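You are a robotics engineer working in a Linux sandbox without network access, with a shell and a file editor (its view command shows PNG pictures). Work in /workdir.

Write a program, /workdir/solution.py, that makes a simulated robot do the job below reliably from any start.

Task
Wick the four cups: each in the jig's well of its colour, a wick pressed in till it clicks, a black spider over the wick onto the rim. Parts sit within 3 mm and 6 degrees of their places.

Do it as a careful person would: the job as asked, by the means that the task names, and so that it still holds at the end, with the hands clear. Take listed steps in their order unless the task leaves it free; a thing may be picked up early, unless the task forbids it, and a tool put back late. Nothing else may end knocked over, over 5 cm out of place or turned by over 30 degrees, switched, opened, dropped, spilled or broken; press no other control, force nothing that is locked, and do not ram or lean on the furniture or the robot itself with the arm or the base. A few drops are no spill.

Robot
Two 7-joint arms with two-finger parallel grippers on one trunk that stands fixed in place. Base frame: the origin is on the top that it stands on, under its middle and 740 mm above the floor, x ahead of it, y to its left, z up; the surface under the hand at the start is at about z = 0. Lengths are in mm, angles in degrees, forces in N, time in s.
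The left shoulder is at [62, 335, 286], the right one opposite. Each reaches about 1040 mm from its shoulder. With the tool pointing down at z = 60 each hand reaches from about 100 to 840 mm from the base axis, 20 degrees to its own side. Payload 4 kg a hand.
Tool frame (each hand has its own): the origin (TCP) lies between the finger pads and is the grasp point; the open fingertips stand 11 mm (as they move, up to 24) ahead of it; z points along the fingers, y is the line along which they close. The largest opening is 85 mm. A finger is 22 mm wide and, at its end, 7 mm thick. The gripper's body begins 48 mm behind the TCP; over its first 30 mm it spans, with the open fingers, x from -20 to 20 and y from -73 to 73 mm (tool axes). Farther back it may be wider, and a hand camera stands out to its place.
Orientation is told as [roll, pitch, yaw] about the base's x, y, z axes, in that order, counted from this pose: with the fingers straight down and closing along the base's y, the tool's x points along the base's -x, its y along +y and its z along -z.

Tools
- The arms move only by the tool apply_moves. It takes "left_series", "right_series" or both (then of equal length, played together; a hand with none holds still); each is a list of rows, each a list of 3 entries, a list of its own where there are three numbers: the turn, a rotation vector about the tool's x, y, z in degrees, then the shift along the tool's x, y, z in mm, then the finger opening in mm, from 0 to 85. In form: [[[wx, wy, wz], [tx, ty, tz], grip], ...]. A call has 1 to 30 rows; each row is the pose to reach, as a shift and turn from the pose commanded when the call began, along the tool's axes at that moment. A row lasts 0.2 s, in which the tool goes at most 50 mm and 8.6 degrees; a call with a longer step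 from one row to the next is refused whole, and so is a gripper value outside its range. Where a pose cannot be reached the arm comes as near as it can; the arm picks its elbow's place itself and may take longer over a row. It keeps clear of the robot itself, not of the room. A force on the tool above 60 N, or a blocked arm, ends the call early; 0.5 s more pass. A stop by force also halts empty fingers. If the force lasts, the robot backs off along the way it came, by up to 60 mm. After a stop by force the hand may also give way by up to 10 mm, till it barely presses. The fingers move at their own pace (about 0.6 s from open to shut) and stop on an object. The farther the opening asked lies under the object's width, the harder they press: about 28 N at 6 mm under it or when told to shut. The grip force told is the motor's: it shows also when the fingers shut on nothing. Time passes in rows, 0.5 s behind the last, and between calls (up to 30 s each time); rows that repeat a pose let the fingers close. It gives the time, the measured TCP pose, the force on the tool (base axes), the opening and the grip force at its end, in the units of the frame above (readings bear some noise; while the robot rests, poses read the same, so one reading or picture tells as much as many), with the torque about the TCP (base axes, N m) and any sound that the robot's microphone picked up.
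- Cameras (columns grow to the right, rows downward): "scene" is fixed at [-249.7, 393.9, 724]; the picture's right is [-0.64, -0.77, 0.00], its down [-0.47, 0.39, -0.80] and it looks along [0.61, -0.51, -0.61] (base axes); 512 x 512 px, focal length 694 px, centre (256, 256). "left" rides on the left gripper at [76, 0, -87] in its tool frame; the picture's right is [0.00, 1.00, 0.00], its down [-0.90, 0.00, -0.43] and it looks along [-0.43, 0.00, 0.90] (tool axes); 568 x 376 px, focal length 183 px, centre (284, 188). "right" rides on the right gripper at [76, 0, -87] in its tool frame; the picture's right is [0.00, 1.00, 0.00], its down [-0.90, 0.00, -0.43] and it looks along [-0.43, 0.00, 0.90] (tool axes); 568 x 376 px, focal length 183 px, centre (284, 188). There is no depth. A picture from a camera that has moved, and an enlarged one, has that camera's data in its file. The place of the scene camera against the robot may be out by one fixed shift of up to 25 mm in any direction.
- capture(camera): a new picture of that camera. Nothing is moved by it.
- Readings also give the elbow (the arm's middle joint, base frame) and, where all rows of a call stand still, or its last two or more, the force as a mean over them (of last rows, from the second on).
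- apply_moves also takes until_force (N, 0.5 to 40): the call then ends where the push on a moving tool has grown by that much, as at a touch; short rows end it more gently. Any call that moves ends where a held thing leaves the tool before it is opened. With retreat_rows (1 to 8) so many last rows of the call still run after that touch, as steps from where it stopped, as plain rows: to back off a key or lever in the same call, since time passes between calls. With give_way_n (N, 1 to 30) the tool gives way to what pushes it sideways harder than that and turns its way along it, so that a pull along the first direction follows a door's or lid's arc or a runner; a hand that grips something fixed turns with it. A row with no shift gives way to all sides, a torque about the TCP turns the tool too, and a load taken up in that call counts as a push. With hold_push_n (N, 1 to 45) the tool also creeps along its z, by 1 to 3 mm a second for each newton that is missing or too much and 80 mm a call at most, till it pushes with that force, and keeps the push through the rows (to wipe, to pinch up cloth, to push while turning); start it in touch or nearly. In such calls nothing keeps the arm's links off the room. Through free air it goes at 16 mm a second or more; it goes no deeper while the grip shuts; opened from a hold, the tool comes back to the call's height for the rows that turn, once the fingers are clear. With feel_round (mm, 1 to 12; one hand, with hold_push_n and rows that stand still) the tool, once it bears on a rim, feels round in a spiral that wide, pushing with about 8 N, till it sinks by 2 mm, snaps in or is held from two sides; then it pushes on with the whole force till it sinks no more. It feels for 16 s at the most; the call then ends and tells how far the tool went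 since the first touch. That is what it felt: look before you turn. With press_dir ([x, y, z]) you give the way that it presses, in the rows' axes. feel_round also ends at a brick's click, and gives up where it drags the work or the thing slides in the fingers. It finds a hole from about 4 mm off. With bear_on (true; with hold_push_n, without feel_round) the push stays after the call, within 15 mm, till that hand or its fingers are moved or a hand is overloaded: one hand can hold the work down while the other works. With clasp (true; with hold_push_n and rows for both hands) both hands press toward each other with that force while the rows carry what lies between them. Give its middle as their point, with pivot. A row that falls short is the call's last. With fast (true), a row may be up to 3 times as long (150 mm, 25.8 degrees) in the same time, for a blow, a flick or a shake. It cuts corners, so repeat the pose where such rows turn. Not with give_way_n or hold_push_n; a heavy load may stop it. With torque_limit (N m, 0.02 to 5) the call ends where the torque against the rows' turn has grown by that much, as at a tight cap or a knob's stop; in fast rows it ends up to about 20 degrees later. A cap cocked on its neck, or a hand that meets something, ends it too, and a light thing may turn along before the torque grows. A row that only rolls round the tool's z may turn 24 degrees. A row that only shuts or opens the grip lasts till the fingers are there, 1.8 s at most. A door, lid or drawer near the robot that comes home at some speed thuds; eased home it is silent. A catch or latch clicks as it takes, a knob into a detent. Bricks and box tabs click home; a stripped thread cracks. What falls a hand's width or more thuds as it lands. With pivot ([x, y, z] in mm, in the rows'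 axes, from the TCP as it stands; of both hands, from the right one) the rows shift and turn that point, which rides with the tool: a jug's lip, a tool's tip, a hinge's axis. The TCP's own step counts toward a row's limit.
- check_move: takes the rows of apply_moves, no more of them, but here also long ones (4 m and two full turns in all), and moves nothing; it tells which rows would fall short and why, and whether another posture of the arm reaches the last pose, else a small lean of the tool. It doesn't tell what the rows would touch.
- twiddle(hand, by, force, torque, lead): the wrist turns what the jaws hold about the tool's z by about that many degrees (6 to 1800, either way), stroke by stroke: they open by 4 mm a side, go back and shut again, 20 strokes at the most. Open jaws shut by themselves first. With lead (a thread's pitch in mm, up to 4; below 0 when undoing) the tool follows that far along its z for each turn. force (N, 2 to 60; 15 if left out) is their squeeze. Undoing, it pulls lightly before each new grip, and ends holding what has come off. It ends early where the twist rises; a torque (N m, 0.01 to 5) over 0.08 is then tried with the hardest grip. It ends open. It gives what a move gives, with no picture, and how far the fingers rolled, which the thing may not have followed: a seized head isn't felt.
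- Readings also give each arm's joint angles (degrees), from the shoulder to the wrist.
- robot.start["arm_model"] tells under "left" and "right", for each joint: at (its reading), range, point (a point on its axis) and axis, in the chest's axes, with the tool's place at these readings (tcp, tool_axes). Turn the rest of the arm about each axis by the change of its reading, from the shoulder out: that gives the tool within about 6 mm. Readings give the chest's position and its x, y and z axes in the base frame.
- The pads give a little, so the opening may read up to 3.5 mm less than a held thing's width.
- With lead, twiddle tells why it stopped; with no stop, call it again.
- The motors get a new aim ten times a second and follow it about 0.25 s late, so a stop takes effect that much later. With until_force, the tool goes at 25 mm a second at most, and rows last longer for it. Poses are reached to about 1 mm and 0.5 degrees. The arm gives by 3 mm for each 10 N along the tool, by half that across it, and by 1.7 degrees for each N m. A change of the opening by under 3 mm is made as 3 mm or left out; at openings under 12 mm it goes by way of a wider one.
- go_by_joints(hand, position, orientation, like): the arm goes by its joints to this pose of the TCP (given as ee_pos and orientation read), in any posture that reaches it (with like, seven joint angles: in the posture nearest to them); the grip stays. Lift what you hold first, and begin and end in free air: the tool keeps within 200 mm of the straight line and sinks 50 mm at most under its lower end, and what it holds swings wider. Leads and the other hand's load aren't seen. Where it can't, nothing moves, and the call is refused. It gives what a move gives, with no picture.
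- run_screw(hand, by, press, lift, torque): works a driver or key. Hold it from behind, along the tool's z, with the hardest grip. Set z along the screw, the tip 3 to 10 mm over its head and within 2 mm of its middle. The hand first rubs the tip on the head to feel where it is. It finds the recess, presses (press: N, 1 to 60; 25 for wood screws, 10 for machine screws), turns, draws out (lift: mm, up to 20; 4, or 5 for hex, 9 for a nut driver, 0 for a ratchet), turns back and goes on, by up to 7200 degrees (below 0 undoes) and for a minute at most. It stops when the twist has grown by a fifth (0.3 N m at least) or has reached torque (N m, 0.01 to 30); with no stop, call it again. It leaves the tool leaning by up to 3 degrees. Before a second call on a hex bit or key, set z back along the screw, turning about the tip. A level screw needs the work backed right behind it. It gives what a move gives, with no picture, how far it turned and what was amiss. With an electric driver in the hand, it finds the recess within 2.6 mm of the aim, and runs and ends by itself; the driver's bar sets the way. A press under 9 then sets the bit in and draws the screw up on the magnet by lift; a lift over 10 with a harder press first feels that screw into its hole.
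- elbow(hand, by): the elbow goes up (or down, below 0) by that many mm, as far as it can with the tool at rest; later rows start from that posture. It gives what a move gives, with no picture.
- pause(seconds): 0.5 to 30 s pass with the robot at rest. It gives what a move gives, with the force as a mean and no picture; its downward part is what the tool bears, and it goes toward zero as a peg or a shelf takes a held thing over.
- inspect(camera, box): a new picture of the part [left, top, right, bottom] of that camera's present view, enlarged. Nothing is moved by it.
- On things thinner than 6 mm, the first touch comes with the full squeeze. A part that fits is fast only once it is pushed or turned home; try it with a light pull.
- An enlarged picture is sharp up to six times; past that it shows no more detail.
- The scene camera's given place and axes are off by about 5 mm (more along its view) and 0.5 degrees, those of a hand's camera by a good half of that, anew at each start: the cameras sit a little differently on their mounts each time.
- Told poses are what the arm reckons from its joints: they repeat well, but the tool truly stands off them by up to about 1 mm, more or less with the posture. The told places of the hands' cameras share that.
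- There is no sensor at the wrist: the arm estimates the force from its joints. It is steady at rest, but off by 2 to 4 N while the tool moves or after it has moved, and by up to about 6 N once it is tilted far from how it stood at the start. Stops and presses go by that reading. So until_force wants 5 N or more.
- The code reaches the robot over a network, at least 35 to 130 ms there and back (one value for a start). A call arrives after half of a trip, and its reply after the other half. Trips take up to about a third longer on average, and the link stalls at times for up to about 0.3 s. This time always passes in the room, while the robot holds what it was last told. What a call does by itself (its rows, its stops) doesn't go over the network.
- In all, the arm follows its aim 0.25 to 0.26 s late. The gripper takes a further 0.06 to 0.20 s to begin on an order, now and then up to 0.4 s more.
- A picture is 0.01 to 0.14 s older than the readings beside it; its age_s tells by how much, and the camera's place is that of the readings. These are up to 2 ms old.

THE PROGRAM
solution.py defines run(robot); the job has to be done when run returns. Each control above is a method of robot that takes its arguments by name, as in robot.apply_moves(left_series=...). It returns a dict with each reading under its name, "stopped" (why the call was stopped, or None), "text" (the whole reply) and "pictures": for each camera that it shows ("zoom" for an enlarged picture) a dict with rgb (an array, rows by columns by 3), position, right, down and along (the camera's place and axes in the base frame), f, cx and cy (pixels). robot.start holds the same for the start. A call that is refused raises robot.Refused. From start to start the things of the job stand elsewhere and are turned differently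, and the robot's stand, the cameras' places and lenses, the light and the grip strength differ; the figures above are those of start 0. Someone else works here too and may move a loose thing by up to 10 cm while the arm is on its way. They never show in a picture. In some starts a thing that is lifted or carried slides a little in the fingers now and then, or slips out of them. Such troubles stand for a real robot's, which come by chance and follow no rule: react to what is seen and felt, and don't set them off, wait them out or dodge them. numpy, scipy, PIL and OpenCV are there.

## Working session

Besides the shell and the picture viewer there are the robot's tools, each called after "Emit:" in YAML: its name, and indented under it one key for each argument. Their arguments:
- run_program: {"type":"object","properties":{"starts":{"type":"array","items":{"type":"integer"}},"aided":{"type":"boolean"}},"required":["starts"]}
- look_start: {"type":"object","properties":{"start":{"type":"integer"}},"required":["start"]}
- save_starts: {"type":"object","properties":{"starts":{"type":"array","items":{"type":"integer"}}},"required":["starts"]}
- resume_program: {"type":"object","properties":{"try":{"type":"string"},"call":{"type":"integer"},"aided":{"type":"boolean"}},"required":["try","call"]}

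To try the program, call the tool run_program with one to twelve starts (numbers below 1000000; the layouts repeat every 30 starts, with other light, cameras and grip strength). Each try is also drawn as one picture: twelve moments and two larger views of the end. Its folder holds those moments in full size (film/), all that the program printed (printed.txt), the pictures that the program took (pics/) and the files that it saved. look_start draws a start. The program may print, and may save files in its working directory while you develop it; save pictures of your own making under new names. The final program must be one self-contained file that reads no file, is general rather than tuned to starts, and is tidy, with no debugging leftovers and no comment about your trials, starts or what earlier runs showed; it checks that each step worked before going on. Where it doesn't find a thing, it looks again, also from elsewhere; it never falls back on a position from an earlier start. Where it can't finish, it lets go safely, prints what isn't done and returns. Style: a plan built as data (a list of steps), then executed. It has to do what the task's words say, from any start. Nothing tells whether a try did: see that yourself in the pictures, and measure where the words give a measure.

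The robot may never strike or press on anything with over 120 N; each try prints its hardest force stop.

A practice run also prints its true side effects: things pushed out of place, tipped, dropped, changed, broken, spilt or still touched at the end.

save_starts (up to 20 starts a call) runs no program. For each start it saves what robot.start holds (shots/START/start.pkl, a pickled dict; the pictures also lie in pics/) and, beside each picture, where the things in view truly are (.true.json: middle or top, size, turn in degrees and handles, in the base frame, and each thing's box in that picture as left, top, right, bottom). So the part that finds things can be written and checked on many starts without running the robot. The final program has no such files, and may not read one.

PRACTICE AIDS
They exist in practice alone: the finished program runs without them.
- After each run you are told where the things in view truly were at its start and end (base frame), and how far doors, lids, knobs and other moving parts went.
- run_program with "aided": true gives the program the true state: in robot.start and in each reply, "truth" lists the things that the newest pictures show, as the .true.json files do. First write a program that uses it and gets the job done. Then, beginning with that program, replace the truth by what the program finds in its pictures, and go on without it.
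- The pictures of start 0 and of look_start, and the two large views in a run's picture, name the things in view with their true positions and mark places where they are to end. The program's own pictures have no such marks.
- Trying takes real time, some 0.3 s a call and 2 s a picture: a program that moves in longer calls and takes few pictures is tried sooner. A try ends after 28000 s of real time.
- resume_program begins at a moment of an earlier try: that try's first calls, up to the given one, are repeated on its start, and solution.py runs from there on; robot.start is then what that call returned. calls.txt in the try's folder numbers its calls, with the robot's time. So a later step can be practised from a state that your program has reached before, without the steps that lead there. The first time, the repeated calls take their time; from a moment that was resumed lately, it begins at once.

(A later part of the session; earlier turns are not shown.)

Emit:
run_program:
  starts: [3,17,20,26,29,101,104,105,106,108,109,111]

```text
start 3: the program ran to its end; ended at 705 s after 802 calls; force stops 0; side effects: none; picture: runs/012_start3/film.png
truly, at the start (base frame, mm): wicking jig middle [240.0, 48.0, 16.0], turned 57.0 degrees; candle cup middle [281.0, 303.0, 38.0], turned -95.0 degrees; wick spider middle [312.0, -241.0, 20.0], turned -69.0 degrees; candle cup middle [376.0, 383.0, 38.0], turned -95.0 degrees; wick spider middle [294.0, -318.0, 20.0], turned -90.0 degrees; candle cup middle [288.0, 391.0, 38.0], turned -95.0 degrees; wick spider middle [386.0, -236.0, 20.0], turned -90.0 degrees; candle cup middle [368.0, 295.0, 38.0], turned -95.0 degrees; wick spider middle [386.0, -318.0, 20.0], turned -90.0 degrees; stiff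 wick middle [268.0, -167.0, 54.0], turned -90.0 degrees; stiff wick middle [316.0, -167.0, 54.0], turned -90.0 degrees; stiff wick middle [364.0, -167.0, 54.0], turned -90.0 degrees; stiff wick middle [412.0, -167.0, 54.0], turned -90.0 degrees; wicking leaflet middle [604.0, 80.0, 133.0], turned -88.0 degrees; wick board middle [340.0, -252.0, 4.0], turned -90.0 degrees; cup board middle [328.0, 343.0, 4.0], turned -95.0 degrees
truly, at the end (base frame, mm): wicking jig middle [240.0, 48.0, 16.0], turned 57.0 degrees; candle cup middle [171.0, -46.0, 44.0], turned -142.0 degrees; wick spider middle [302.0, 154.0, 79.0], turned -63.0 degrees; candle cup middle [212.0, 20.0, 44.0], turned 174.0 degrees; wick spider middle [217.0, 23.0, 79.0], turned -62.0 degrees; candle cup middle [254.0, 85.0, 44.0], turned 171.0 degrees; wick spider middle [260.0, 88.0, 79.0], turned -61.0 degrees; candle cup middle [296.0, 151.0, 44.0], turned -95.0 degrees; wick spider middle [176.0, -44.0, 79.0], turned -62.0 degrees; stiff wick middle [254.0, 85.0, 65.0], turned -63.0 degrees; stiff wick middle [296.0, 151.0, 65.0], turned -56.0 degrees; stiff wick middle [212.0, 20.0, 65.0], turned -42.0 degrees; stiff wick middle [171.0, -46.0, 65.0], turned -41.0 degrees; cup board middle [328.0, 343.0, 4.0], turned -95.0 degrees; wick board middle [340.0, -252.0, 4.0], turned -90.0 degrees; wicking leaflet middle [604.0, 80.0, 133.0], turned -88.0 degrees
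With the spider for the teal well: the spider is no longer where it was.
With the spider for the teal well: the right hand: stopped in row 11 (right hand): the held thing left the tool; the commanded pose is now the measured one.

start 17: the program ran to its end; ended at 1161 s after 1031 calls; force stops 0; side effects: none; picture: runs/012_start17/film.png
truly, at the start (base frame, mm): wicking jig middle [313.0, -59.0, 16.0], turned -171.0 degrees; candle cup middle [296.0, 191.0, 38.0], turned -91.0 degrees; wick spider middle [318.0, -339.0, 20.0], turned 104.0 degrees; candle cup middle [385.0, 278.0, 38.0], turned -91.0 degrees; wick spider middle [291.0, -421.0, 20.0], turned -97.0 degrees; candle cup middle [297.0, 279.0, 38.0], turned -91.0 degrees; wick spider middle [392.0, -351.0, 20.0], turned -97.0 degrees; candle cup middle [384.0, 190.0, 38.0], turned -91.0 degrees; wick spider middle [400.0, -439.0, 20.0], turned -99.0 degrees; stiff wick middle [284.0, -268.0, 54.0], turned -97.0 degrees; stiff wick middle [331.0, -274.0, 54.0], turned -97.0 degrees; stiff wick middle [379.0, -279.0, 54.0], turned -97.0 degrees; stiff wick middle [427.0, -285.0, 54.0], turned -97.0 degrees; wick board middle [345.0, -361.0, 4.0], turned -97.0 degrees; wicking leaflet middle [594.0, -68.0, 133.0], turned -89.0 degrees; cup board middle [341.0, 235.0, 4.0], turned -91.0 degrees
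truly, at the end (base frame, mm): wicking jig middle [313.0, -59.0, 16.0], turned -171.0 degrees; candle cup middle [430.0, -49.0, 44.0], turned -77.0 degrees; wick spider middle [200.0, -91.0, 79.0], turned -172.0 degrees; candle cup middle [353.0, -62.0, 44.0], turned -112.0 degrees; wick spider middle [358.0, -59.0, 79.0], turned -51.0 degrees; candle cup middle [275.0, -72.0, 44.0], turned -112.0 degrees; wick spider middle [435.0, -46.0, 79.0], turned -51.0 degrees; candle cup middle [198.0, -85.0, 44.0], turned -127.0 degrees; wick spider middle [269.0, -69.0, 79.0], turned 69.0 degrees; stiff wick middle [198.0, -85.0, 65.0], turned -44.0 degrees; stiff wick middle [353.0, -62.0, 65.0], turned -73.0 degrees; stiff wick middle [430.0, -49.0, 65.0], turned -74.0 degrees; stiff wick middle [275.0, -72.0, 65.0], turned -57.0 degrees; wick board middle [345.0, -361.0, 4.0], turned -97.0 degrees; cup board middle [341.0, 235.0, 4.0], turned -91.0 degrees; wicking leaflet middle [594.0, -68.0, 133.0], turned -89.0 degrees
With the spider for the teal well: the spider does not sit right.
With the spider for the teal well: no hand can get at the spider.
With the spider for the teal well: the spider does not go home.
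With the spider for the teal well: the spider does not go home.
With the spider for the teal well: the spider does not go home.
With the spider for the orange well: the spider is no longer where it was.
With the spider for the orange well: the spider does not sit right.
With the spider for the orange well: the spider does not sit right.
With the spider for the teal well: the spider does not sit right.
With the spider for the teal well: the spider does not sit right.

start 20: the program ran to its end; ended at 740 s after 629 calls; force stops 0; side effects: none; picture: runs/012_start20/film.png
truly, at the start (base frame, mm): wicking jig middle [175.0, -47.0, 16.0], turned -90.0 degrees; candle cup middle [184.0, 193.0, 38.0], turned -95.0 degrees; wick spider middle [191.0, -334.0, 20.0], turned -95.0 degrees; candle cup middle [280.0, 272.0, 38.0], turned -95.0 degrees; wick spider middle [184.0, -415.0, 20.0], turned -95.0 degrees; candle cup middle [193.0, 280.0, 38.0], turned -95.0 degrees; wick spider middle [283.0, -341.0, 20.0], turned -95.0 degrees; candle cup middle [272.0, 184.0, 38.0], turned -95.0 degrees; wick spider middle [276.0, -423.0, 20.0], turned -95.0 degrees; stiff wick middle [171.0, -263.0, 54.0], turned -95.0 degrees; stiff wick middle [219.0, -267.0, 54.0], turned -95.0 degrees; stiff wick middle [267.0, -271.0, 54.0], turned -95.0 degrees; stiff wick middle [315.0, -275.0, 54.0], turned -95.0 degrees; wicking leaflet middle [491.0, -41.0, 133.0], turned -98.0 degrees; cup board middle [232.0, 232.0, 4.0], turned -95.0 degrees; wick board middle [236.0, -354.0, 4.0], turned -95.0 degrees
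truly, at the end (base frame, mm): wicking jig middle [175.0, -47.0, 16.0], turned -90.0 degrees; candle cup middle [183.0, 70.0, 44.0], turned -111.0 degrees; wick spider middle [189.0, 70.0, 79.0], turned -90.0 degrees; candle cup middle [183.0, -8.0, 44.0], turned -154.0 degrees; wick spider middle [181.0, -82.0, 79.0], turned 31.0 degrees; candle cup middle [184.0, -86.0, 44.0], turned -156.0 degrees; wick spider middle [181.0, -2.0, 79.0], turned 30.0 degrees; candle cup middle [183.0, -163.0, 44.0], turned -140.0 degrees; wick spider middle [180.0, -158.0, 79.0], turned 30.0 degrees; stiff wick middle [183.0, 70.0, 65.0], turned -35.0 degrees; stiff wick middle [183.0, -8.0, 65.0], turned -42.0 degrees; stiff wick middle [184.0, -86.0, 65.0], turned -50.0 degrees; stiff wick middle [183.0, -163.0, 65.0], turned -39.0 degrees; wick board middle [236.0, -354.0, 4.0], turned -95.0 degrees; cup board middle [232.0, 232.0, 4.0], turned -95.0 degrees; wicking leaflet middle [491.0, -41.0, 133.0], turned -98.0 degrees
With the spider for the pink well: the spider is no longer where it was.
With the spider for the orange well: the spider does not sit right.

start 26: the program ran to its end; ended at 705 s after 623 calls; force stops 0; side effects: none; picture: runs/012_start26/film.png
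truly, at the start (base frame, mm): wicking jig middle [271.0, -6.0, 16.0], turned 128.0 degrees; candle cup middle [238.0, 223.0, 38.0], turned -78.0 degrees; wick spider middle [244.0, -286.0, 20.0], turned -90.0 degrees; candle cup middle [305.0, 327.0, 38.0], turned -78.0 degrees; wick spider middle [244.0, -368.0, 20.0], turned -90.0 degrees; candle cup middle [219.0, 309.0, 38.0], turned -78.0 degrees; wick spider middle [336.0, -286.0, 20.0], turned -90.0 degrees; candle cup middle [324.0, 241.0, 38.0], turned -78.0 degrees; wick spider middle [336.0, -368.0, 20.0], turned -90.0 degrees; stiff wick middle [218.0, -217.0, 54.0], turned -90.0 degrees; stiff wick middle [266.0, -217.0, 54.0], turned -90.0 degrees; stiff wick middle [314.0, -217.0, 54.0], turned -90.0 degrees; stiff wick middle [362.0, -217.0, 54.0], turned -90.0 degrees; wicking leaflet middle [562.0, 2.0, 133.0], turned -91.0 degrees; cup board middle [272.0, 275.0, 4.0], turned -78.0 degrees; wick board middle [290.0, -302.0, 4.0], turned -90.0 degrees
truly, at the end (base frame, mm): wicking jig middle [271.0, -6.0, 16.0], turned 128.0 degrees; candle cup middle [337.0, -103.0, 44.0], turned -122.0 degrees; wick spider middle [191.0, 87.0, 79.0], turned 9.0 degrees; candle cup middle [289.0, -42.0, 44.0], turned -130.0 degrees; wick spider middle [336.0, -97.0, 79.0], turned 8.0 degrees; candle cup middle [241.0, 20.0, 44.0], turned -129.0 degrees; wick spider middle [241.0, 26.0, 79.0], turned 9.0 degrees; candle cup middle [192.0, 81.0, 44.0], turned -129.0 degrees; wick spider middle [288.0, -36.0, 79.0], turned 8.0 degrees; stiff wick middle [192.0, 81.0, 65.0], turned -45.0 degrees; stiff wick middle [241.0, 20.0, 65.0], turned -47.0 degrees; stiff wick middle [289.0, -42.0, 65.0], turned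 -62.0 degrees; stiff wick middle [337.0, -103.0, 65.0], turned -72.0 degrees; wick board middle [290.0, -302.0, 4.0], turned -90.0 degrees; cup board middle [272.0, 275.0, 4.0], turned -78.0 degrees
With the cup for the pink well: the left hand: stopped in row 8 (left hand): the held thing left the tool; the commanded pose is now the measured one.

start 29: the program ran to its end; ended at 638 s after 600 calls; force stops 0; side effects: none; picture: runs/012_start29/film.png
truly, at the start (base frame, mm): wicking jig middle [317.0, -120.0, 16.0], turned 139.0 degrees; candle cup middle [294.0, 150.0, 38.0], turned -88.0 degrees; wick spider middle [294.0, -386.0, 20.0], turned -90.0 degrees; candle cup middle [379.0, 240.0, 38.0], turned -88.0 degrees; wick spider middle [294.0, -468.0, 20.0], turned -90.0 degrees; candle cup middle [291.0, 238.0, 38.0], turned -88.0 degrees; wick spider middle [386.0, -386.0, 20.0], turned -90.0 degrees; candle cup middle [382.0, 152.0, 38.0], turned -88.0 degrees; wick spider middle [386.0, -468.0, 20.0], turned -90.0 degrees; stiff wick middle [268.0, -317.0, 54.0], turned -90.0 degrees; stiff wick middle [316.0, -317.0, 54.0], turned -90.0 degrees; stiff wick middle [364.0, -317.0, 54.0], turned -90.0 degrees; stiff wick middle [412.0, -317.0, 54.0], turned -90.0 degrees; wicking leaflet middle [609.0, -100.0, 133.0], turned -92.0 degrees; wick board middle [340.0, -402.0, 4.0], turned -90.0 degrees; cup board middle [336.0, 195.0, 4.0], turned -88.0 degrees
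truly, at the end (base frame, mm): wicking jig middle [317.0, -120.0, 16.0], turned 139.0 degrees; candle cup middle [401.0, -202.0, 44.0], turned -99.0 degrees; wick spider middle [221.0, -44.0, 79.0], turned 19.0 degrees; candle cup middle [342.0, -152.0, 44.0], turned -129.0 degrees; wick spider middle [399.0, -196.0, 79.0], turned 19.0 degrees; candle cup middle [282.0, -100.0, 44.0], turned -114.0 degrees; wick spider middle [281.0, -94.0, 79.0], turned 18.0 degrees; candle cup middle [224.0, -49.0, 44.0], turned -129.0 degrees; wick spider middle [340.0, -146.0, 79.0], turned 19.0 degrees; stiff wick middle [224.0, -49.0, 65.0], turned -26.0 degrees; stiff wick middle [282.0, -100.0, 65.0], turned -31.0 degrees; stiff wick middle [342.0, -152.0, 65.0], turned -57.0 degrees; stiff wick middle [401.0, -202.0, 65.0], turned -71.0 degrees; wick board middle [340.0, -402.0, 4.0], turned -90.0 degrees; cup board middle [336.0, 195.0, 4.0], turned -88.0 degrees; wicking leaflet middle [609.0, -100.0, 133.0], turned -92.0 degrees
With the spider for the pink well: the right hand: stopped in row 9 (right hand): the held thing left the tool; the commanded pose is now the measured one.

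start 101: the program ran to its end; ended at 630 s after 567 calls; force stops 0; side effects: none; picture: runs/012_start101/film.png
truly, at the start (base frame, mm): wicking jig middle [247.0, -7.0, 16.0], turned 141.0 degrees; candle cup middle [250.0, 246.0, 38.0], turned -87.0 degrees; wick spider middle [240.0, -278.0, 20.0], turned -91.0 degrees; candle cup middle [332.0, 339.0, 38.0], turned -87.0 degrees; wick spider middle [239.0, -360.0, 20.0], turned -91.0 degrees; candle cup middle [245.0, 334.0, 38.0], turned -87.0 degrees; wick spider middle [346.0, -283.0, 20.0], turned 49.0 degrees; candle cup middle [338.0, 251.0, 38.0], turned -87.0 degrees; wick spider middle [331.0, -361.0, 20.0], turned -91.0 degrees; stiff wick middle [214.0, -209.0, 54.0], turned -91.0 degrees; stiff wick middle [262.0, -210.0, 54.0], turned -91.0 degrees; stiff wick middle [310.0, -210.0, 54.0], turned -91.0 degrees; stiff wick middle [358.0, -211.0, 54.0], turned -91.0 degrees; wicking leaflet middle [560.0, 16.0, 133.0], turned -90.0 degrees; wick board middle [285.0, -295.0, 4.0], turned -91.0 degrees; cup board middle [291.0, 292.0, 4.0], turned -87.0 degrees
truly, at the end (base frame, mm): wicking jig middle [247.0, -7.0, 16.0], turned 141.0 degrees; candle cup middle [332.0, -87.0, 44.0], turned -110.0 degrees; wick spider middle [148.0, 66.0, 79.0], turned 21.0 degrees; candle cup middle [272.0, -37.0, 44.0], turned -140.0 degrees; wick spider middle [271.0, -30.0, 79.0], turned 21.0 degrees; candle cup middle [212.0, 11.0, 44.0], turned -155.0 degrees; wick spider middle [208.0, 7.0, 79.0], turned 141.0 degrees; candle cup middle [151.0, 60.0, 44.0], turned -141.0 degrees; wick spider middle [337.0, -88.0, 79.0], turned -99.0 degrees; stiff wick middle [151.0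, 60.0, 65.0], turned -54.0 degrees; stiff wick middle [212.0, 11.0, 65.0], turned -48.0 degrees; stiff wick middle [272.0, -37.0, 65.0], turned -63.0 degrees; stiff wick middle [332.0, -87.0, 65.0], turned -79.0 degrees; cup board middle [291.0, 292.0, 4.0], turned -87.0 degrees; wick board middle [285.0, -295.0, 4.0], turned -91.0 degrees

start 104: the program ran to its end; ended at 728 s after 686 calls; force stops 0; side effects: none; picture: runs/012_start104/film.png
truly, at the start (base frame, mm): wicking jig middle [225.0, -47.0, 16.0], turned -90.0 degrees; candle cup middle [255.0, 198.0, 38.0], turned -87.0 degrees; wick spider middle [248.0, -335.0, 20.0], turned -94.0 degrees; candle cup middle [338.0, 291.0, 38.0], turned -87.0 degrees; wick spider middle [243.0, -417.0, 20.0], turned -94.0 degrees; candle cup middle [250.0, 286.0, 38.0], turned -87.0 degrees; wick spider middle [340.0, -341.0, 20.0], turned -94.0 degrees; candle cup middle [343.0, 203.0, 38.0], turned -87.0 degrees; wick spider middle [335.0, -423.0, 20.0], turned -94.0 degrees; stiff wick middle [227.0, -265.0, 54.0], turned -94.0 degrees; stiff wick middle [275.0, -268.0, 54.0], turned -94.0 degrees; stiff wick middle [323.0, -271.0, 54.0], turned -94.0 degrees; stiff wick middle [371.0, -274.0, 54.0], turned -94.0 degrees; wicking leaflet middle [549.0, 13.0, 133.0], turned -95.0 degrees; cup board middle [296.0, 244.0, 4.0], turned -87.0 degrees; wick board middle [293.0, -354.0, 4.0], turned -94.0 degrees
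truly, at the end (base frame, mm): wicking jig middle [225.0, -47.0, 16.0], turned -90.0 degrees; candle cup middle [232.0, 70.0, 44.0], turned -119.0 degrees; wick spider middle [229.0, 75.0, 79.0], turned 31.0 degrees; candle cup middle [234.0, -9.0, 44.0], turned -133.0 degrees; wick spider middle [230.0, -80.0, 79.0], turned 31.0 degrees; candle cup middle [232.0, -85.0, 44.0], turned -147.0 degrees; wick spider middle [240.0, -9.0, 79.0], turned -90.0 degrees; candle cup middle [233.0, -165.0, 44.0], turned -168.0 degrees; wick spider middle [240.0, -164.0, 79.0], turned -90.0 degrees; stiff wick middle [232.0, 70.0, 65.0], turned -51.0 degrees; stiff wick middle [234.0, -9.0, 65.0], turned -50.0 degrees; stiff wick middle [232.0, -85.0, 65.0], turned -49.0 degrees; stiff wick middle [233.0, -165.0, 65.0], turned -64.0 degrees; wick board middle [293.0, -354.0, 4.0], turned -94.0 degrees; cup board middle [296.0, 244.0, 4.0], turned -87.0 degrees
With the cup for the purple well: the left hand: stopped in row 9 (left hand): the held thing left the tool; the commanded pose is now the measured one.
With the spider for the orange well: the spider does not sit right.

start 105: the program ran to its end; ended at 649 s after 601 calls; force stops 0; side effects: none; picture: runs/012_start105/film.png
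truly, at the start (base frame, mm): wicking jig middle [225.0, 3.0, 16.0], turned -90.0 degrees; candle cup middle [249.0, 246.0, 38.0], turned -91.0 degrees; wick spider middle [263.0, -282.0, 20.0], turned 172.0 degrees; candle cup middle [338.0, 333.0, 38.0], turned -91.0 degrees; wick spider middle [244.0, -368.0, 20.0], turned -90.0 degrees; candle cup middle [250.0, 334.0, 38.0], turned -91.0 degrees; wick spider middle [336.0, -286.0, 20.0], turned -90.0 degrees; candle cup middle [337.0, 245.0, 38.0], turned -91.0 degrees; wick spider middle [358.0, -367.0, 20.0], turned -116.0 degrees; stiff wick middle [218.0, -217.0, 54.0], turned -90.0 degrees; stiff wick middle [266.0, -217.0, 54.0], turned -90.0 degrees; stiff wick middle [314.0, -217.0, 54.0], turned -90.0 degrees; stiff wick middle [362.0, -217.0, 54.0], turned -90.0 degrees; wicking leaflet middle [564.0, 26.0, 133.0], turned -92.0 degrees; wick board middle [290.0, -302.0, 4.0], turned -90.0 degrees; cup board middle [293.0, 289.0, 4.0], turned -91.0 degrees
truly, at the end (base frame, mm): wicking jig middle [225.0, 3.0, 16.0], turned -90.0 degrees; candle cup middle [233.0, 121.0, 44.0], turned -101.0 degrees; wick spider middle [263.0, -282.0, 20.0], turned 172.0 degrees; candle cup middle [232.0, 43.0, 44.0], turned -146.0 degrees; wick spider middle [244.0, -368.0, 20.0], turned -90.0 degrees; candle cup middle [233.0, -37.0, 44.0], turned -150.0 degrees; wick spider middle [336.0, -286.0, 20.0], turned -90.0 degrees; candle cup middle [233.0, -113.0, 44.0], turned -133.0 degrees; wick spider middle [358.0, -367.0, 20.0], turned -116.0 degrees; stiff wick middle [532.0, -335.0, 6.0], turned -102.0 degrees; stiff wick middle [233.0, 121.0, 65.0], turned -38.0 degrees; stiff wick middle [232.0,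 43.0, 65.0], turned -53.0 degrees; stiff wick middle [233.0, -37.0, 65.0], turned -52.0 degrees; wick board middle [290.0, -302.0, 4.0], turned -90.0 degrees; cup board middle [293.0, 289.0, 4.0], turned -91.0 degrees
With the wick for the pink well: the wick does not sit in the fingers as it should.
With the wick for the pink well: no hand can get at the wick.
With the wick for the purple well: no hand can get at the wick.
With the wick for the purple well: no hand can get at the wick.
With the wick for the purple well: the left hand: out of reach.
Cannot go on: the left hand: out of reach.
While withdrawing: the left hand: out of reach.
Not done: the wick for the purple well.
Not done: the spider for the pink well.
Not done: the spider for the teal well.
Not done: the spider for the orange well.
Not done: the spider for the purple well.

start 106: the program ran to its end; ended at 719 s after 631 calls; force stops 0; side effects: none; picture: runs/012_start106/film.png
truly, at the start (base frame, mm): wicking jig middle [208.0, 99.0, 16.0], turned 0.0 degrees; candle cup middle [183.0, 336.0, 38.0], turned -84.0 degrees; wick spider middle [194.0, -186.0, 20.0], turned -90.0 degrees; candle cup middle [262.0, 433.0, 38.0], turned -84.0 degrees; wick spider middle [194.0, -268.0, 20.0], turned -90.0 degrees; candle cup middle [175.0, 424.0, 38.0], turned -84.0 degrees; wick spider middle [286.0, -186.0, 20.0], turned -90.0 degrees; candle cup middle [271.0, 345.0, 38.0], turned -84.0 degrees; wick spider middle [286.0, -268.0, 20.0], turned -90.0 degrees; stiff wick middle [168.0, -117.0, 54.0], turned -90.0 degrees; stiff wick middle [216.0, -117.0, 54.0], turned -90.0 degrees; stiff wick middle [264.0, -117.0, 54.0], turned -90.0 degrees; stiff wick middle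 [312.0, -117.0, 54.0], turned -90.0 degrees; wicking leaflet middle [497.0, 96.0, 133.0], turned -88.0 degrees; wick board middle [240.0, -202.0, 4.0], turned -90.0 degrees; cup board middle [223.0, 385.0, 4.0], turned -84.0 degrees
truly, at the end (base frame, mm): wicking jig middle [208.0, 99.0, 16.0], turned 0.0 degrees; candle cup middle [92.0, 107.0, 44.0], turned -99.0 degrees; wick spider middle [91.0, 112.0, 79.0], turned 0.0 degrees; candle cup middle [169.0, 107.0, 44.0], turned -159.0 degrees; wick spider middle [168.0, 112.0, 79.0], turned 0.0 degrees; candle cup middle [247.0, 107.0, 44.0], turned -159.0 degrees; wick spider middle [331.0, 104.0, 79.0], turned -122.0 degrees; candle cup middle [325.0, 107.0, 44.0], turned -115.0 degrees; wick spider middle [247.0, 113.0, 79.0], turned 0.0 degrees; stiff wick middle [92.0, 107.0, 65.0], turned -66.0 degrees; stiff wick middle [169.0, 107.0, 65.0], turned -81.0 degrees; stiff wick middle [247.0, 107.0, 65.0], turned -76.0 degrees; stiff wick middle [325.0, 107.0, 65.0], turned -76.0 degrees; cup board middle [223.0, 385.0, 4.0], turned -84.0 degrees; wick board middle [240.0, -202.0, 4.0], turned -90.0 degrees; wicking leaflet middle [497.0, 96.0, 133.0], turned -88.0 degrees
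With the spider for the orange well: the spider does not sit right.
With the spider for the orange well: no hand can get at the spider.

start 108: the program ran to its end; ended at 671 s after 597 calls; force stops 0; side effects: none; picture: runs/012_start108/film.png
truly, at the start (base frame, mm): wicking jig middle [237.0, -39.0, 16.0], turned 42.0 degrees; candle cup middle [295.0, 189.0, 38.0], turned -89.0 degrees; wick spider middle [301.0, -331.0, 20.0], turned -94.0 degrees; candle cup middle [382.0, 278.0, 38.0], turned -89.0 degrees; wick spider middle [295.0, -412.0, 20.0], turned -94.0 degrees; candle cup middle [294.0, 277.0, 38.0], turned -89.0 degrees; wick spider middle [393.0, -337.0, 20.0], turned -94.0 degrees; candle cup middle [383.0, 190.0, 38.0], turned -89.0 degrees; wick spider middle [387.0, -419.0, 20.0], turned -94.0 degrees; stiff wick middle [281.0, -260.0, 54.0], turned -94.0 degrees; stiff wick middle [328.0, -263.0, 54.0], turned -94.0 degrees; stiff wick middle [376.0, -267.0, 54.0], turned -94.0 degrees; stiff wick middle [424.0, -271.0, 54.0], turned -94.0 degrees; wicking leaflet middle [580.0, 13.0, 133.0], turned -87.0 degrees; wick board middle [346.0, -350.0, 4.0], turned -94.0 degrees; cup board middle [338.0, 233.0, 4.0], turned -89.0 degrees
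truly, at the end (base frame, mm): wicking jig middle [237.0, -39.0, 16.0], turned 42.0 degrees; candle cup middle [146.0, -112.0, 44.0], turned -134.0 degrees; wick spider middle [325.0, 48.0, 79.0], turned -77.0 degrees; candle cup middle [202.0, -59.0, 44.0], turned -167.0 degrees; wick spider middle [197.0, -54.0, 79.0], turned 42.0 degrees; candle cup middle [261.0, -6.0, 44.0], turned -170.0 degrees; wick spider middle [267.0, -5.0, 79.0], turned -77.0 degrees; candle cup middle [319.0, 47.0, 44.0], turned -104.0 degrees; wick spider middle [142.0, -107.0, 79.0], turned 42.0 degrees; stiff wick middle [319.0, 47.0, 65.0], turned -52.0 degrees; stiff wick middle [261.0, -6.0, 65.0], turned -52.0 degrees; stiff wick middle [202.0, -59.0, 65.0], turned -52.0 degrees; stiff wick middle [146.0, -112.0, 65.0], turned -37.0 degrees; wick board middle [346.0, -350.0, 4.0], turned -94.0 degrees; cup board middle [338.0, 233.0, 4.0], turned -89.0 degrees

start 109: the program ran to its end; ended at 654 s after 609 calls; force stops 0; side effects: none; picture: runs/012_start109/film.png
truly, at the start (base frame, mm): wicking jig middle [225.0, 3.0, 16.0], turned -90.0 degrees; candle cup middle [230.0, 256.0, 38.0], turned -102.0 degrees; wick spider middle [244.0, -286.0, 20.0], turned -90.0 degrees; candle cup middle [335.0, 324.0, 38.0], turned -102.0 degrees; wick spider middle [244.0, -368.0, 20.0], turned -90.0 degrees; candle cup middle [249.0, 342.0, 38.0], turned -102.0 degrees; wick spider middle [356.0, -287.0, 20.0], turned -48.0 degrees; candle cup middle [316.0, 238.0, 38.0], turned -102.0 degrees; wick spider middle [336.0, -368.0, 20.0], turned -90.0 degrees; stiff wick middle [218.0, -217.0, 54.0], turned -90.0 degrees; stiff wick middle [266.0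, -217.0, 54.0], turned -90.0 degrees; stiff wick middle [314.0, -217.0, 54.0], turned -90.0 degrees; stiff wick middle [362.0, -217.0, 54.0], turned -90.0 degrees; wicking leaflet middle [532.0, 60.0, 133.0], turned -90.0 degrees; wick board middle [290.0, -302.0, 4.0], turned -90.0 degrees; cup board middle [283.0, 290.0, 4.0], turned -102.0 degrees
truly, at the end (base frame, mm): wicking jig middle [225.0, 3.0, 16.0], turned -90.0 degrees; candle cup middle [233.0, 120.0, 44.0], turned -117.0 degrees; wick spider middle [239.0, 119.0, 79.0], turned -90.0 degrees; candle cup middle [233.0, 43.0, 44.0], turned -162.0 degrees; wick spider middle [231.0, -32.0, 79.0], turned 30.0 degrees; candle cup middle [234.0, -37.0, 44.0], turned -162.0 degrees; wick spider middle [230.0, 48.0, 79.0], turned 30.0 degrees; candle cup middle [233.0, -114.0, 44.0], turned -147.0 degrees; wick spider middle [239.0, -115.0, 79.0], turned -90.0 degrees; stiff wick middle [233.0, 120.0, 65.0], turned -38.0 degrees; stiff wick middle [233.0, 43.0, 65.0], turned -53.0 degrees; stiff wick middle [234.0, -37.0, 65.0], turned -53.0 degrees; stiff wick middle [233.0, -114.0, 65.0], turned -66.0 degrees; wick board middle [290.0, -302.0, 4.0], turned -90.0 degrees; cup board middle [283.0, 290.0, 4.0], turned -102.0 degrees; wicking leaflet middle [532.0, 60.0, 133.0], turned -90.0 degrees
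With the spider for the pink well: the spider is no longer where it was.

start 111: the program ran to its end; ended at 697 s after 637 calls; force stops 0; side effects: none; picture: runs/012_start111/film.png
truly, at the start (base frame, mm): wicking jig middle [298.0, -59.0, 16.0], turned -13.0 degrees; candle cup middle [280.0, 210.0, 38.0], turned -97.0 degrees; wick spider middle [306.0, -328.0, 20.0], turned -89.0 degrees; candle cup middle [379.0, 286.0, 38.0], turned -97.0 degrees; wick spider middle [307.0, -410.0, 20.0], turned -89.0 degrees; candle cup middle [291.0, 297.0, 38.0], turned -97.0 degrees; wick spider middle [398.0, -327.0, 20.0], turned -89.0 degrees; candle cup middle [367.0, 199.0, 38.0], turned -97.0 degrees; wick spider middle [399.0, -409.0, 20.0], turned -89.0 degrees; stiff wick middle [280.0, -259.0, 54.0], turned -89.0 degrees; stiff wick middle [328.0, -259.0, 54.0], turned -89.0 degrees; stiff wick middle [376.0, -258.0, 54.0], turned -89.0 degrees; stiff wick middle [424.0, -258.0, 54.0], turned -89.0 degrees; wicking leaflet middle [592.0, -11.0, 133.0], turned -93.0 degrees; wick board middle [353.0, -343.0, 4.0], turned -89.0 degrees; cup board middle [329.0, 248.0, 4.0], turned -97.0 degrees
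truly, at the end (base frame, mm): wicking jig middle [298.0, -59.0, 16.0], turned -13.0 degrees; candle cup middle [186.0, -26.0, 44.0], turned -140.0 degrees; wick spider middle [189.0, -20.0, 79.0], turned -12.0 degrees; candle cup middle [262.0, -43.0, 44.0], turned -139.0 degrees; wick spider middle [338.0, -52.0, 79.0], turned -14.0 degrees; candle cup middle [337.0, -59.0, 44.0], turned -139.0 degrees; wick spider middle [264.0, -38.0, 79.0], turned -13.0 degrees; candle cup middle [414.0, -77.0, 44.0], turned -110.0 degrees; wick spider middle [416.0, -72.0, 79.0], turned -12.0 degrees; stiff wick middle [186.0, -26.0, 65.0], turned -53.0 degrees; stiff wick middle [262.0, -43.0, 65.0], turned -51.0 degrees; stiff wick middle [337.0, -59.0, 65.0], turned -66.0 degrees; stiff wick middle [414.0, -77.0, 65.0], turned -83.0 degrees; wick board middle [353.0, -343.0, 4.0], turned -89.0 degrees; cup board middle [329.0, 248.0, 4.0], turned -97.0 degrees
With the spider for the orange well: the spider does not sit right.
With the spider for the purple well: the spider does not sit right.
```

```bash
cd /workdir; grep -n "" runs/012_start105/dev.log | sed -n '/wick@.*yaw/,$p' | grep -v "cup@" | cut -c1-230 | head -70
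```

```text
3:  53.3 p044 scan [ 290. -300.] () [ spider@[ 238.5 -367.5    8.6] yaw-0 lean0.0 s0.78,  spider@[ 352.3 -363.5    9.3] yaw94 lean0.0 s0.72,  spider@[ 264.7 -275.8    9.8] yaw22 lean0.0 s0.69,  spider@[ 330.5 -285.8   11.3] yaw-0 
4:  75.1 p059 calibrate True [-1.5 -0.2  3.4] jig [225.3   2.7   0. ] yaw-90.0 ['pink', 'teal', 'orange', 'purple']
5:  75.1 p059 survey leaflet [475.6  32.    0. ] yaw-2.5 boards [array([ 290.3, -299.9]), array([293.3, 289.8])]
8:  96.9 p085 plan left to [233.3 119.7  14. ] yaw-15.0 polar[341. -50.  71.   5.  12.]
11: 110.2 p098 take l[251.1 245.   64.4] w51.5
12: 115.0 p102 in hand shift [-0.1 -0.4 -0. ] turn [ 0.2  0.1 -0. ]
13: 116.2 p104 aim_at [233.6 119.7  14. ] yaw0.0
14: 122.3 p109 lower above -0.6 F[ 1.8 -1.  -0.8]
17: 137.0 p127 plan left to [ 233.7 -114.3   14. ] yaw-45.0 polar[481. -69.  69.  -6.  -0.]
20: 149.7 p139 take l[337.4 245.1  62.5] w51.5
21: 158.4 p143 in hand shift [ 0.4 -0.6 -0.3] turn [-0.   0.1  0. ]
22: 159.7 p145 aim_at [ 233.4 -114.8   14. ] yaw-0.0
23: 166.5 p151 lower above -0.3 F[ 1.   0.  -0.5]
26: 179.8 p163 plan left to [233.4 -36.8  14. ] yaw-60.0 polar[498. -64.  71.   4.  16.]
29: 192.6 p175 take l[252.4 333.4  64.9] w52.1
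30: 202.6 p180 in hand shift [ 0.  -0.5 -0. ] turn [ 0.1  0.5 -0. ]
31: 203.8 p182 aim_at [234.3 -37.2  14. ] yaw0.1
32: 211.1 p189 lower above 15.4 F[ 1.4  1.  -2.1]
33: 213.2 p192 in hand shift [ 0.9 -0.2 -0.8] turn [ 0.5 -1.3  0. ]
34: 214.5 p194 aim_at [234.7 -37.3  14. ] yaw0.1
35: 221.8 p201 lower above 15.5 F[ 0.8 -0.2 -2.2]
36: 224.1 p204 in hand shift [-1.3 -0.1  0.2] turn [-0.6  0.9 -0. ]
37: 225.3 p206 aim_at [234.9 -37.3  14. ] yaw0.1
38: 232.2 p212 lower above -0.5 F[ 2.2  0.8 -0.9]
41: 243.7 p222 plan left to [234.8  40.7  14. ] yaw-59.9 polar[364. -60.  70.  -0.   4.]
44: 261.8 p240 take l[338.8 332.5  62.6] w52.1
45: 270.2 p245 in hand shift [ 0.9 -0.4 -0.9] turn [-0.1 -0.2  0. ]
46: 271.5 p247 aim_at [233.8  41.3  14. ] yaw-0.0
47: 278.3 p253 lower above -0.6 F[0.8 0.  0.4]
49: 296.6 p272 scan [ 218. -216.] (False, 0.0) [ wick@[ 266.3 -216.5    8.5] yaw0 lean0.0 s0.96,  wick@[ 218.3 -216.7    8.3] yaw0 lean0.0 s0.87,  wick@[ 363.  -216.8    6.9] yaw0 lean0.0 s0.86,  wick@[ 314.5 -216.7    7.9] yaw0 l
50: 296.6 p272 plan right to [233.9 119.3  19. ] yaw45.0 polar[552.  70. 109.   5.  12.]
51: 300.5 p276 measure  wick@[ 217.8 -217.3    7. ] yaw-0 lean0.3 s0.87
52: 308.2 p283 measure  wick@[ 217.6 -217.8    6.7] yaw-0 lean0.1 s0.87
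53: 309.6 p284 take r[ 219.6 -216.3   96. ] w2.8
54: 318.3 p289   ! the wick does not sit in the fingers as it should
55: 326.7 p295 lower above 19.0 F[0.5 1.6 0.1]
56: 329.3 p297 recover r[355.5 113.9 174.1] w23.9 missed [355.4 112.7  65. ]
57: 362.3 p335 scan [355. 113.] (True, 0.0) [ wick@[346.1  86.9   8.1] yaw-106 lean95.2 s0.82,  wick@[ 266.3 -216.5    8.5] yaw0 lean0.0 s0.96,  wick@[ 363.  -216.8    6.9] yaw0 lean0.0 s0.86,  wick@[ 314.5 -216.7    7.9] yaw0 lea
58: 362.3 p335 plan None
59: 362.3 p335 plan None
60: 363.8 p336 recover l[339.2 124.4 244.5] w85.2 missed None
61: 366.5 p340 scan [358. 131.] (False, 0.0) [ wick@[ 266.3 -216.5    8.5] yaw0 lean0.0 s0.96,  wick@[ 363.  -216.8    6.9] yaw0 lean0.0 s0.86,  wick@[ 314.5 -216.7    7.9] yaw0 lean0.0 s0.85]
62: 366.5 p340 plan right to [233.9 119.3  19. ] yaw45.0 polar[508.  70. 108.   5.   4.]
63: 373.1 p345 measure  wick@[ 266.4 -217.2    7.8] yaw-0 lean0.3 s0.96
64: 381.4 p353 measure  wick@[ 266.  -217.5    7.3] yaw-0 lean0.4 s0.96
65: 387.4 p359 take r[ 266.3 -216.9   96. ] w2.8
66: 396.4 p364 in hand shift [ 0.4 -0.5 -0.8] turn [ 0.1 -0.1  0. ]
67: 397.6 p366 aim_at [233.5 121.8  19. ] yaw-0.0
68: 406.2 p372 lower above 1.4 F[-0.7 -1.9  1.2]
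69: 409.7 p376     heard snap
70: 409.7 p376 press True F[-1.9 -5.4 10.5] foot [233.4 121.9  19.3]
71: 414.0 p381 sits_right the wick for the pink well  wick@[233.6 121.3  19. ] yaw-0 lean0.4 s0.81 seat [233.9 119.3  19. ] yaw-0.0
72: 422.8 p390 scan [ 315. -217.] (False, 0.0) [ wick@[ 362.3 -216.7    8.6] yaw0 lean0.0 s0.94,  wick@[ 314.3 -216.9    8.3] yaw0 lean0.0 s0.84]
73: 422.8 p390 plan right to [233.8  41.3  19. ] yaw30.0 polar[414.  65. 107.  -5.  -0.]
74: 426.1 p394 measure  wick@[ 314.5 -217.3    7.7] yaw-0 lean0.3 s0.84
75: 434.7 p402 measure  wick@[ 314.3 -217.5    7.5] yaw-0 lean0.3 s0.84
76: 435.9 p403 take r[ 314.7 -217.1   95.6] w2.8
77: 443.6 p408 in hand shift [ 0.3 -0.2  1.4] turn [-0.1  0.4 -0. ]
78: 444.9 p410 aim_at [232.8  43.5  19. ] yaw-0.0
79: 454.4 p417     heard snap
80: 454.4 p417 lower above 1.0 F[-0.6  0.5  0.4]
81: 455.5 p418 press True F[-0.6  0.5  0.4] foot [233.1  44.3  20.3]
82: 459.8 p423 sits_right the wick for the teal well  wick@[232.8  43.6  19. ] yaw-0 lean0.3 s0.86 seat [233.8  41.3  19. ] yaw-0.0
83: 466.5 p430 scan [ 362. -217.] (False, 0.0) [ wick@[ 362.5 -217.3    8. ] yaw0 lean0.0 s0.89]
84: 466.5 p430 plan right to [233.8 -36.7  19. ] yaw45.0 polar[344.  60. 107.  -0.  -0.]
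85: 470.3 p434 measure  wick@[ 362.7 -217.2    8.1] yaw-0 lean0.4 s0.89
86: 478.7 p442 measure  wick@[ 362.4 -217.5    7.8] yaw-0 lean0.5 s0.89
87: 484.6 p448 take r[ 362.8 -217.3   96.2] w2.8
88: 491.4 p453 in hand shift [ 0.2  0.1 -0.7] turn [-0.  -0.1  0. ]
89: 492.6 p455 aim_at [234.1 -36.3  19. ] yaw-0.0
```

```bash
cd /workdir; for s in 20 104 106 111; do echo == $s; grep -B7 -A7 -m1 "sits_right the spider.*None" runs/012_start$s/dev.log | cut -c1-190; done
```

```text
== 20
 582.7 p500 plan right to [184.9 -85.8  67. ] yaw-119.9 polar[410.  67. 105.   8.  24.]
 586.8 p504 measure  spider@[ 178.4 -415.4    9.2] yaw115 lean0.3 s0.66
 595.4 p512 measure  spider@[ 178.4 -415.4    8.4] yaw115 lean0.3 s0.66
 601.6 p518 take r[ 184.  -422.    46.4] w16.1
 612.3 p523 in hand shift [-1.7  0.9 -0.2] turn [ 0.  -0.7 -0.1]
 613.6 p525 aim_at [184.6 -87.7  67. ] yaw0.1
 618.9 p528 lower above 0.3 F[ 0.8 -1.   0.6]
 622.7 p532 sits_right the spider for the orange well None seat [184.9 -85.8  67. ] yaw0.1
 626.1 p535 sits_right the spider for the orange well None seat [184.9 -85.8  67. ] yaw0.1
 630.9 p538 sits_right the spider for the orange well None seat [184.9 -85.8  67. ] yaw0.1
 632.2 p539 recover r[149.5 -94.3 226. ] w85.1 missed [184.9 -85.8  67. ]
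 639.1 p546 scan [185. -86.] (True, 0.0) [ spider@[184.5 -87.1  67.4] yaw6 lean1.7 s0.68,  spider@[ 269.4 -423.     9.3] yaw115 lean0.0 s0.65]
 639.1 p546 plan right to [184.9 -85.8  67. ] yaw0.1 polar[278.  64. 103.  -4.  -0.]
 642.7 p550 measure  spider@[184.4 -87.5  66.6] yaw6 lean0.3 s0.68
 651.3 p558 measure  spider@[184.3 -87.8  66.4] yaw6 lean0.4 s0.68
== 104
 576.8 p548 plan right to [232.7 -88.4  67. ] yaw-120.1 polar[358.  62. 105.  28.  12.]
 580.6 p552 measure  spider@[ 237.4 -416.9    8.3] yaw116 lean0.5 s0.70
 588.6 p560 measure  spider@[ 237.3 -417.     7.8] yaw116 lean0.3 s0.70
 594.3 p566 take r[ 240.7 -418.9   46. ] w15.6
 602.9 p570 in hand shift [ 1.  -0.7  0.1] turn [-0.3  0.1 -0.4]
 604.1 p572 aim_at [232.2 -84.8  67. ] yaw-0.1
 611.7 p578 lower above 0.1 F[-0.7  1.4  1.1]
 615.1 p582 sits_right the spider for the orange well None seat [232.7 -88.4  67. ] yaw-0.1
 618.6 p586 sits_right the spider for the orange well None seat [232.7 -88.4  67. ] yaw-0.1
 623.2 p589 sits_right the spider for the orange well None seat [232.7 -88.4  67. ] yaw-0.1
 624.4 p590 recover r[195.3 -92.6 226. ] w85.2 missed [232.7 -88.4  67. ]
 630.9 p597 scan [233. -88.] (True, 0.0) [ spider@[233.1 -85.5  68.3] yaw-8 lean2.2 s0.69,  spider@[ 328.3 -422.9   10.1] yaw116 lean0.0 s0.71]
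 630.9 p597 plan right to [232.7 -88.4  67. ] yaw-0.1 polar[300.  55. 103.   5.   0.]
 634.1 p601 measure  spider@[232.7 -85.8  66.9] yaw-8 lean0.1 s0.69
 642.1 p609 measure  spider@[232.5 -85.9  66.3] yaw-8 lean0.6 s0.69
== 106
 593.5 p528 plan right to [246.6 106.5  67. ] yaw90.1 polar[516.  70. 104.  35.   8.]
 597.4 p532 measure  spider@[ 279.3 -268.2    7.8] yaw-0 lean0.3 s0.62
 605.9 p540 measure  spider@[ 279.5 -268.2    7.4] yaw-1 lean0.2 s0.62
 611.7 p546 take r[ 282.5 -268.    45.2] w15.3
 621.8 p551 in hand shift [0.1 0.  0.1] turn [-0.3  1.1 -0.5]
 623.0 p553 aim_at [247.3 107.2  67. ] yaw90.1
 631.1 p559 lower above -0.3 F[-0.1  0.3  1.5]
 634.6 p563 sits_right the spider for the orange well None seat [246.6 106.5  67. ] yaw90.1
 642.9 p567 sits_right the spider for the orange well None seat [246.6 106.5  67. ] yaw90.1
 647.6 p570 sits_right the spider for the orange well None seat [246.6 106.5  67. ] yaw90.1
 648.9 p571 recover l[252.9 144.  226.6] w85.2 missed [246.6 106.5  67. ]
 654.5 p576 scan [247. 107.] (True, 0.0) [ spider@[246.5 108.1  66.2] yaw85 lean0.9 s0.72]
 654.5 p576 plan None
 654.5 p576 plan None
 654.5 p576 plan None
== 111
 513.0 p471 plan right to [336.3 -59.5  67. ] yaw77.3 polar[435.  45. 104.   2.   8.]
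 516.9 p475 measure  spider@[ 301.  -409.7    8.7] yaw1 lean0.1 s0.69
 525.2 p483 measure  spider@[ 301.1 -409.9    8. ] yaw1 lean0.2 s0.69
 526.3 p484 take r[ 303.2 -410.9   45.5] w15.2
 535.0 p488 in hand shift [ 1.  -0.3 -0.1] turn [-0.3 -0.5 -0.6]
 536.1 p490 aim_at [337.6 -58.4  67. ] yaw77.3
 541.1 p493 lower above -0.0 F[-0.1  0.7  0. ]
 544.5 p497 sits_right the spider for the orange well None seat [336.3 -59.5  67. ] yaw77.3
 547.7 p500 sits_right the spider for the orange well None seat [336.3 -59.5  67. ] yaw77.3
 552.4 p503 sits_right the spider for the orange well None seat [336.3 -59.5  67. ] yaw77.3
 553.6 p504 recover r[299.1 -54.3 226.7] w85.2 missed [336.3 -59.5  67. ]
 560.2 p511 scan [336. -59.] (True, 0.0) [ spider@[337.4 -58.   68. ] yaw72 lean0.6 s0.65,  spider@[ 392.3 -409.     9.9] yaw1 lean0.0 s0.65]
 560.2 p511 plan right to [336.3 -59.5  67. ] yaw77.3 polar[389.  45. 103.   2.  -0.]
 563.6 p515 measure  spider@[337.5 -57.6  67.7] yaw72 lean0.3 s0.65
 571.9 p523 measure  spider@[337.2 -57.6  67.1] yaw72 lean0.3 s0.65
```

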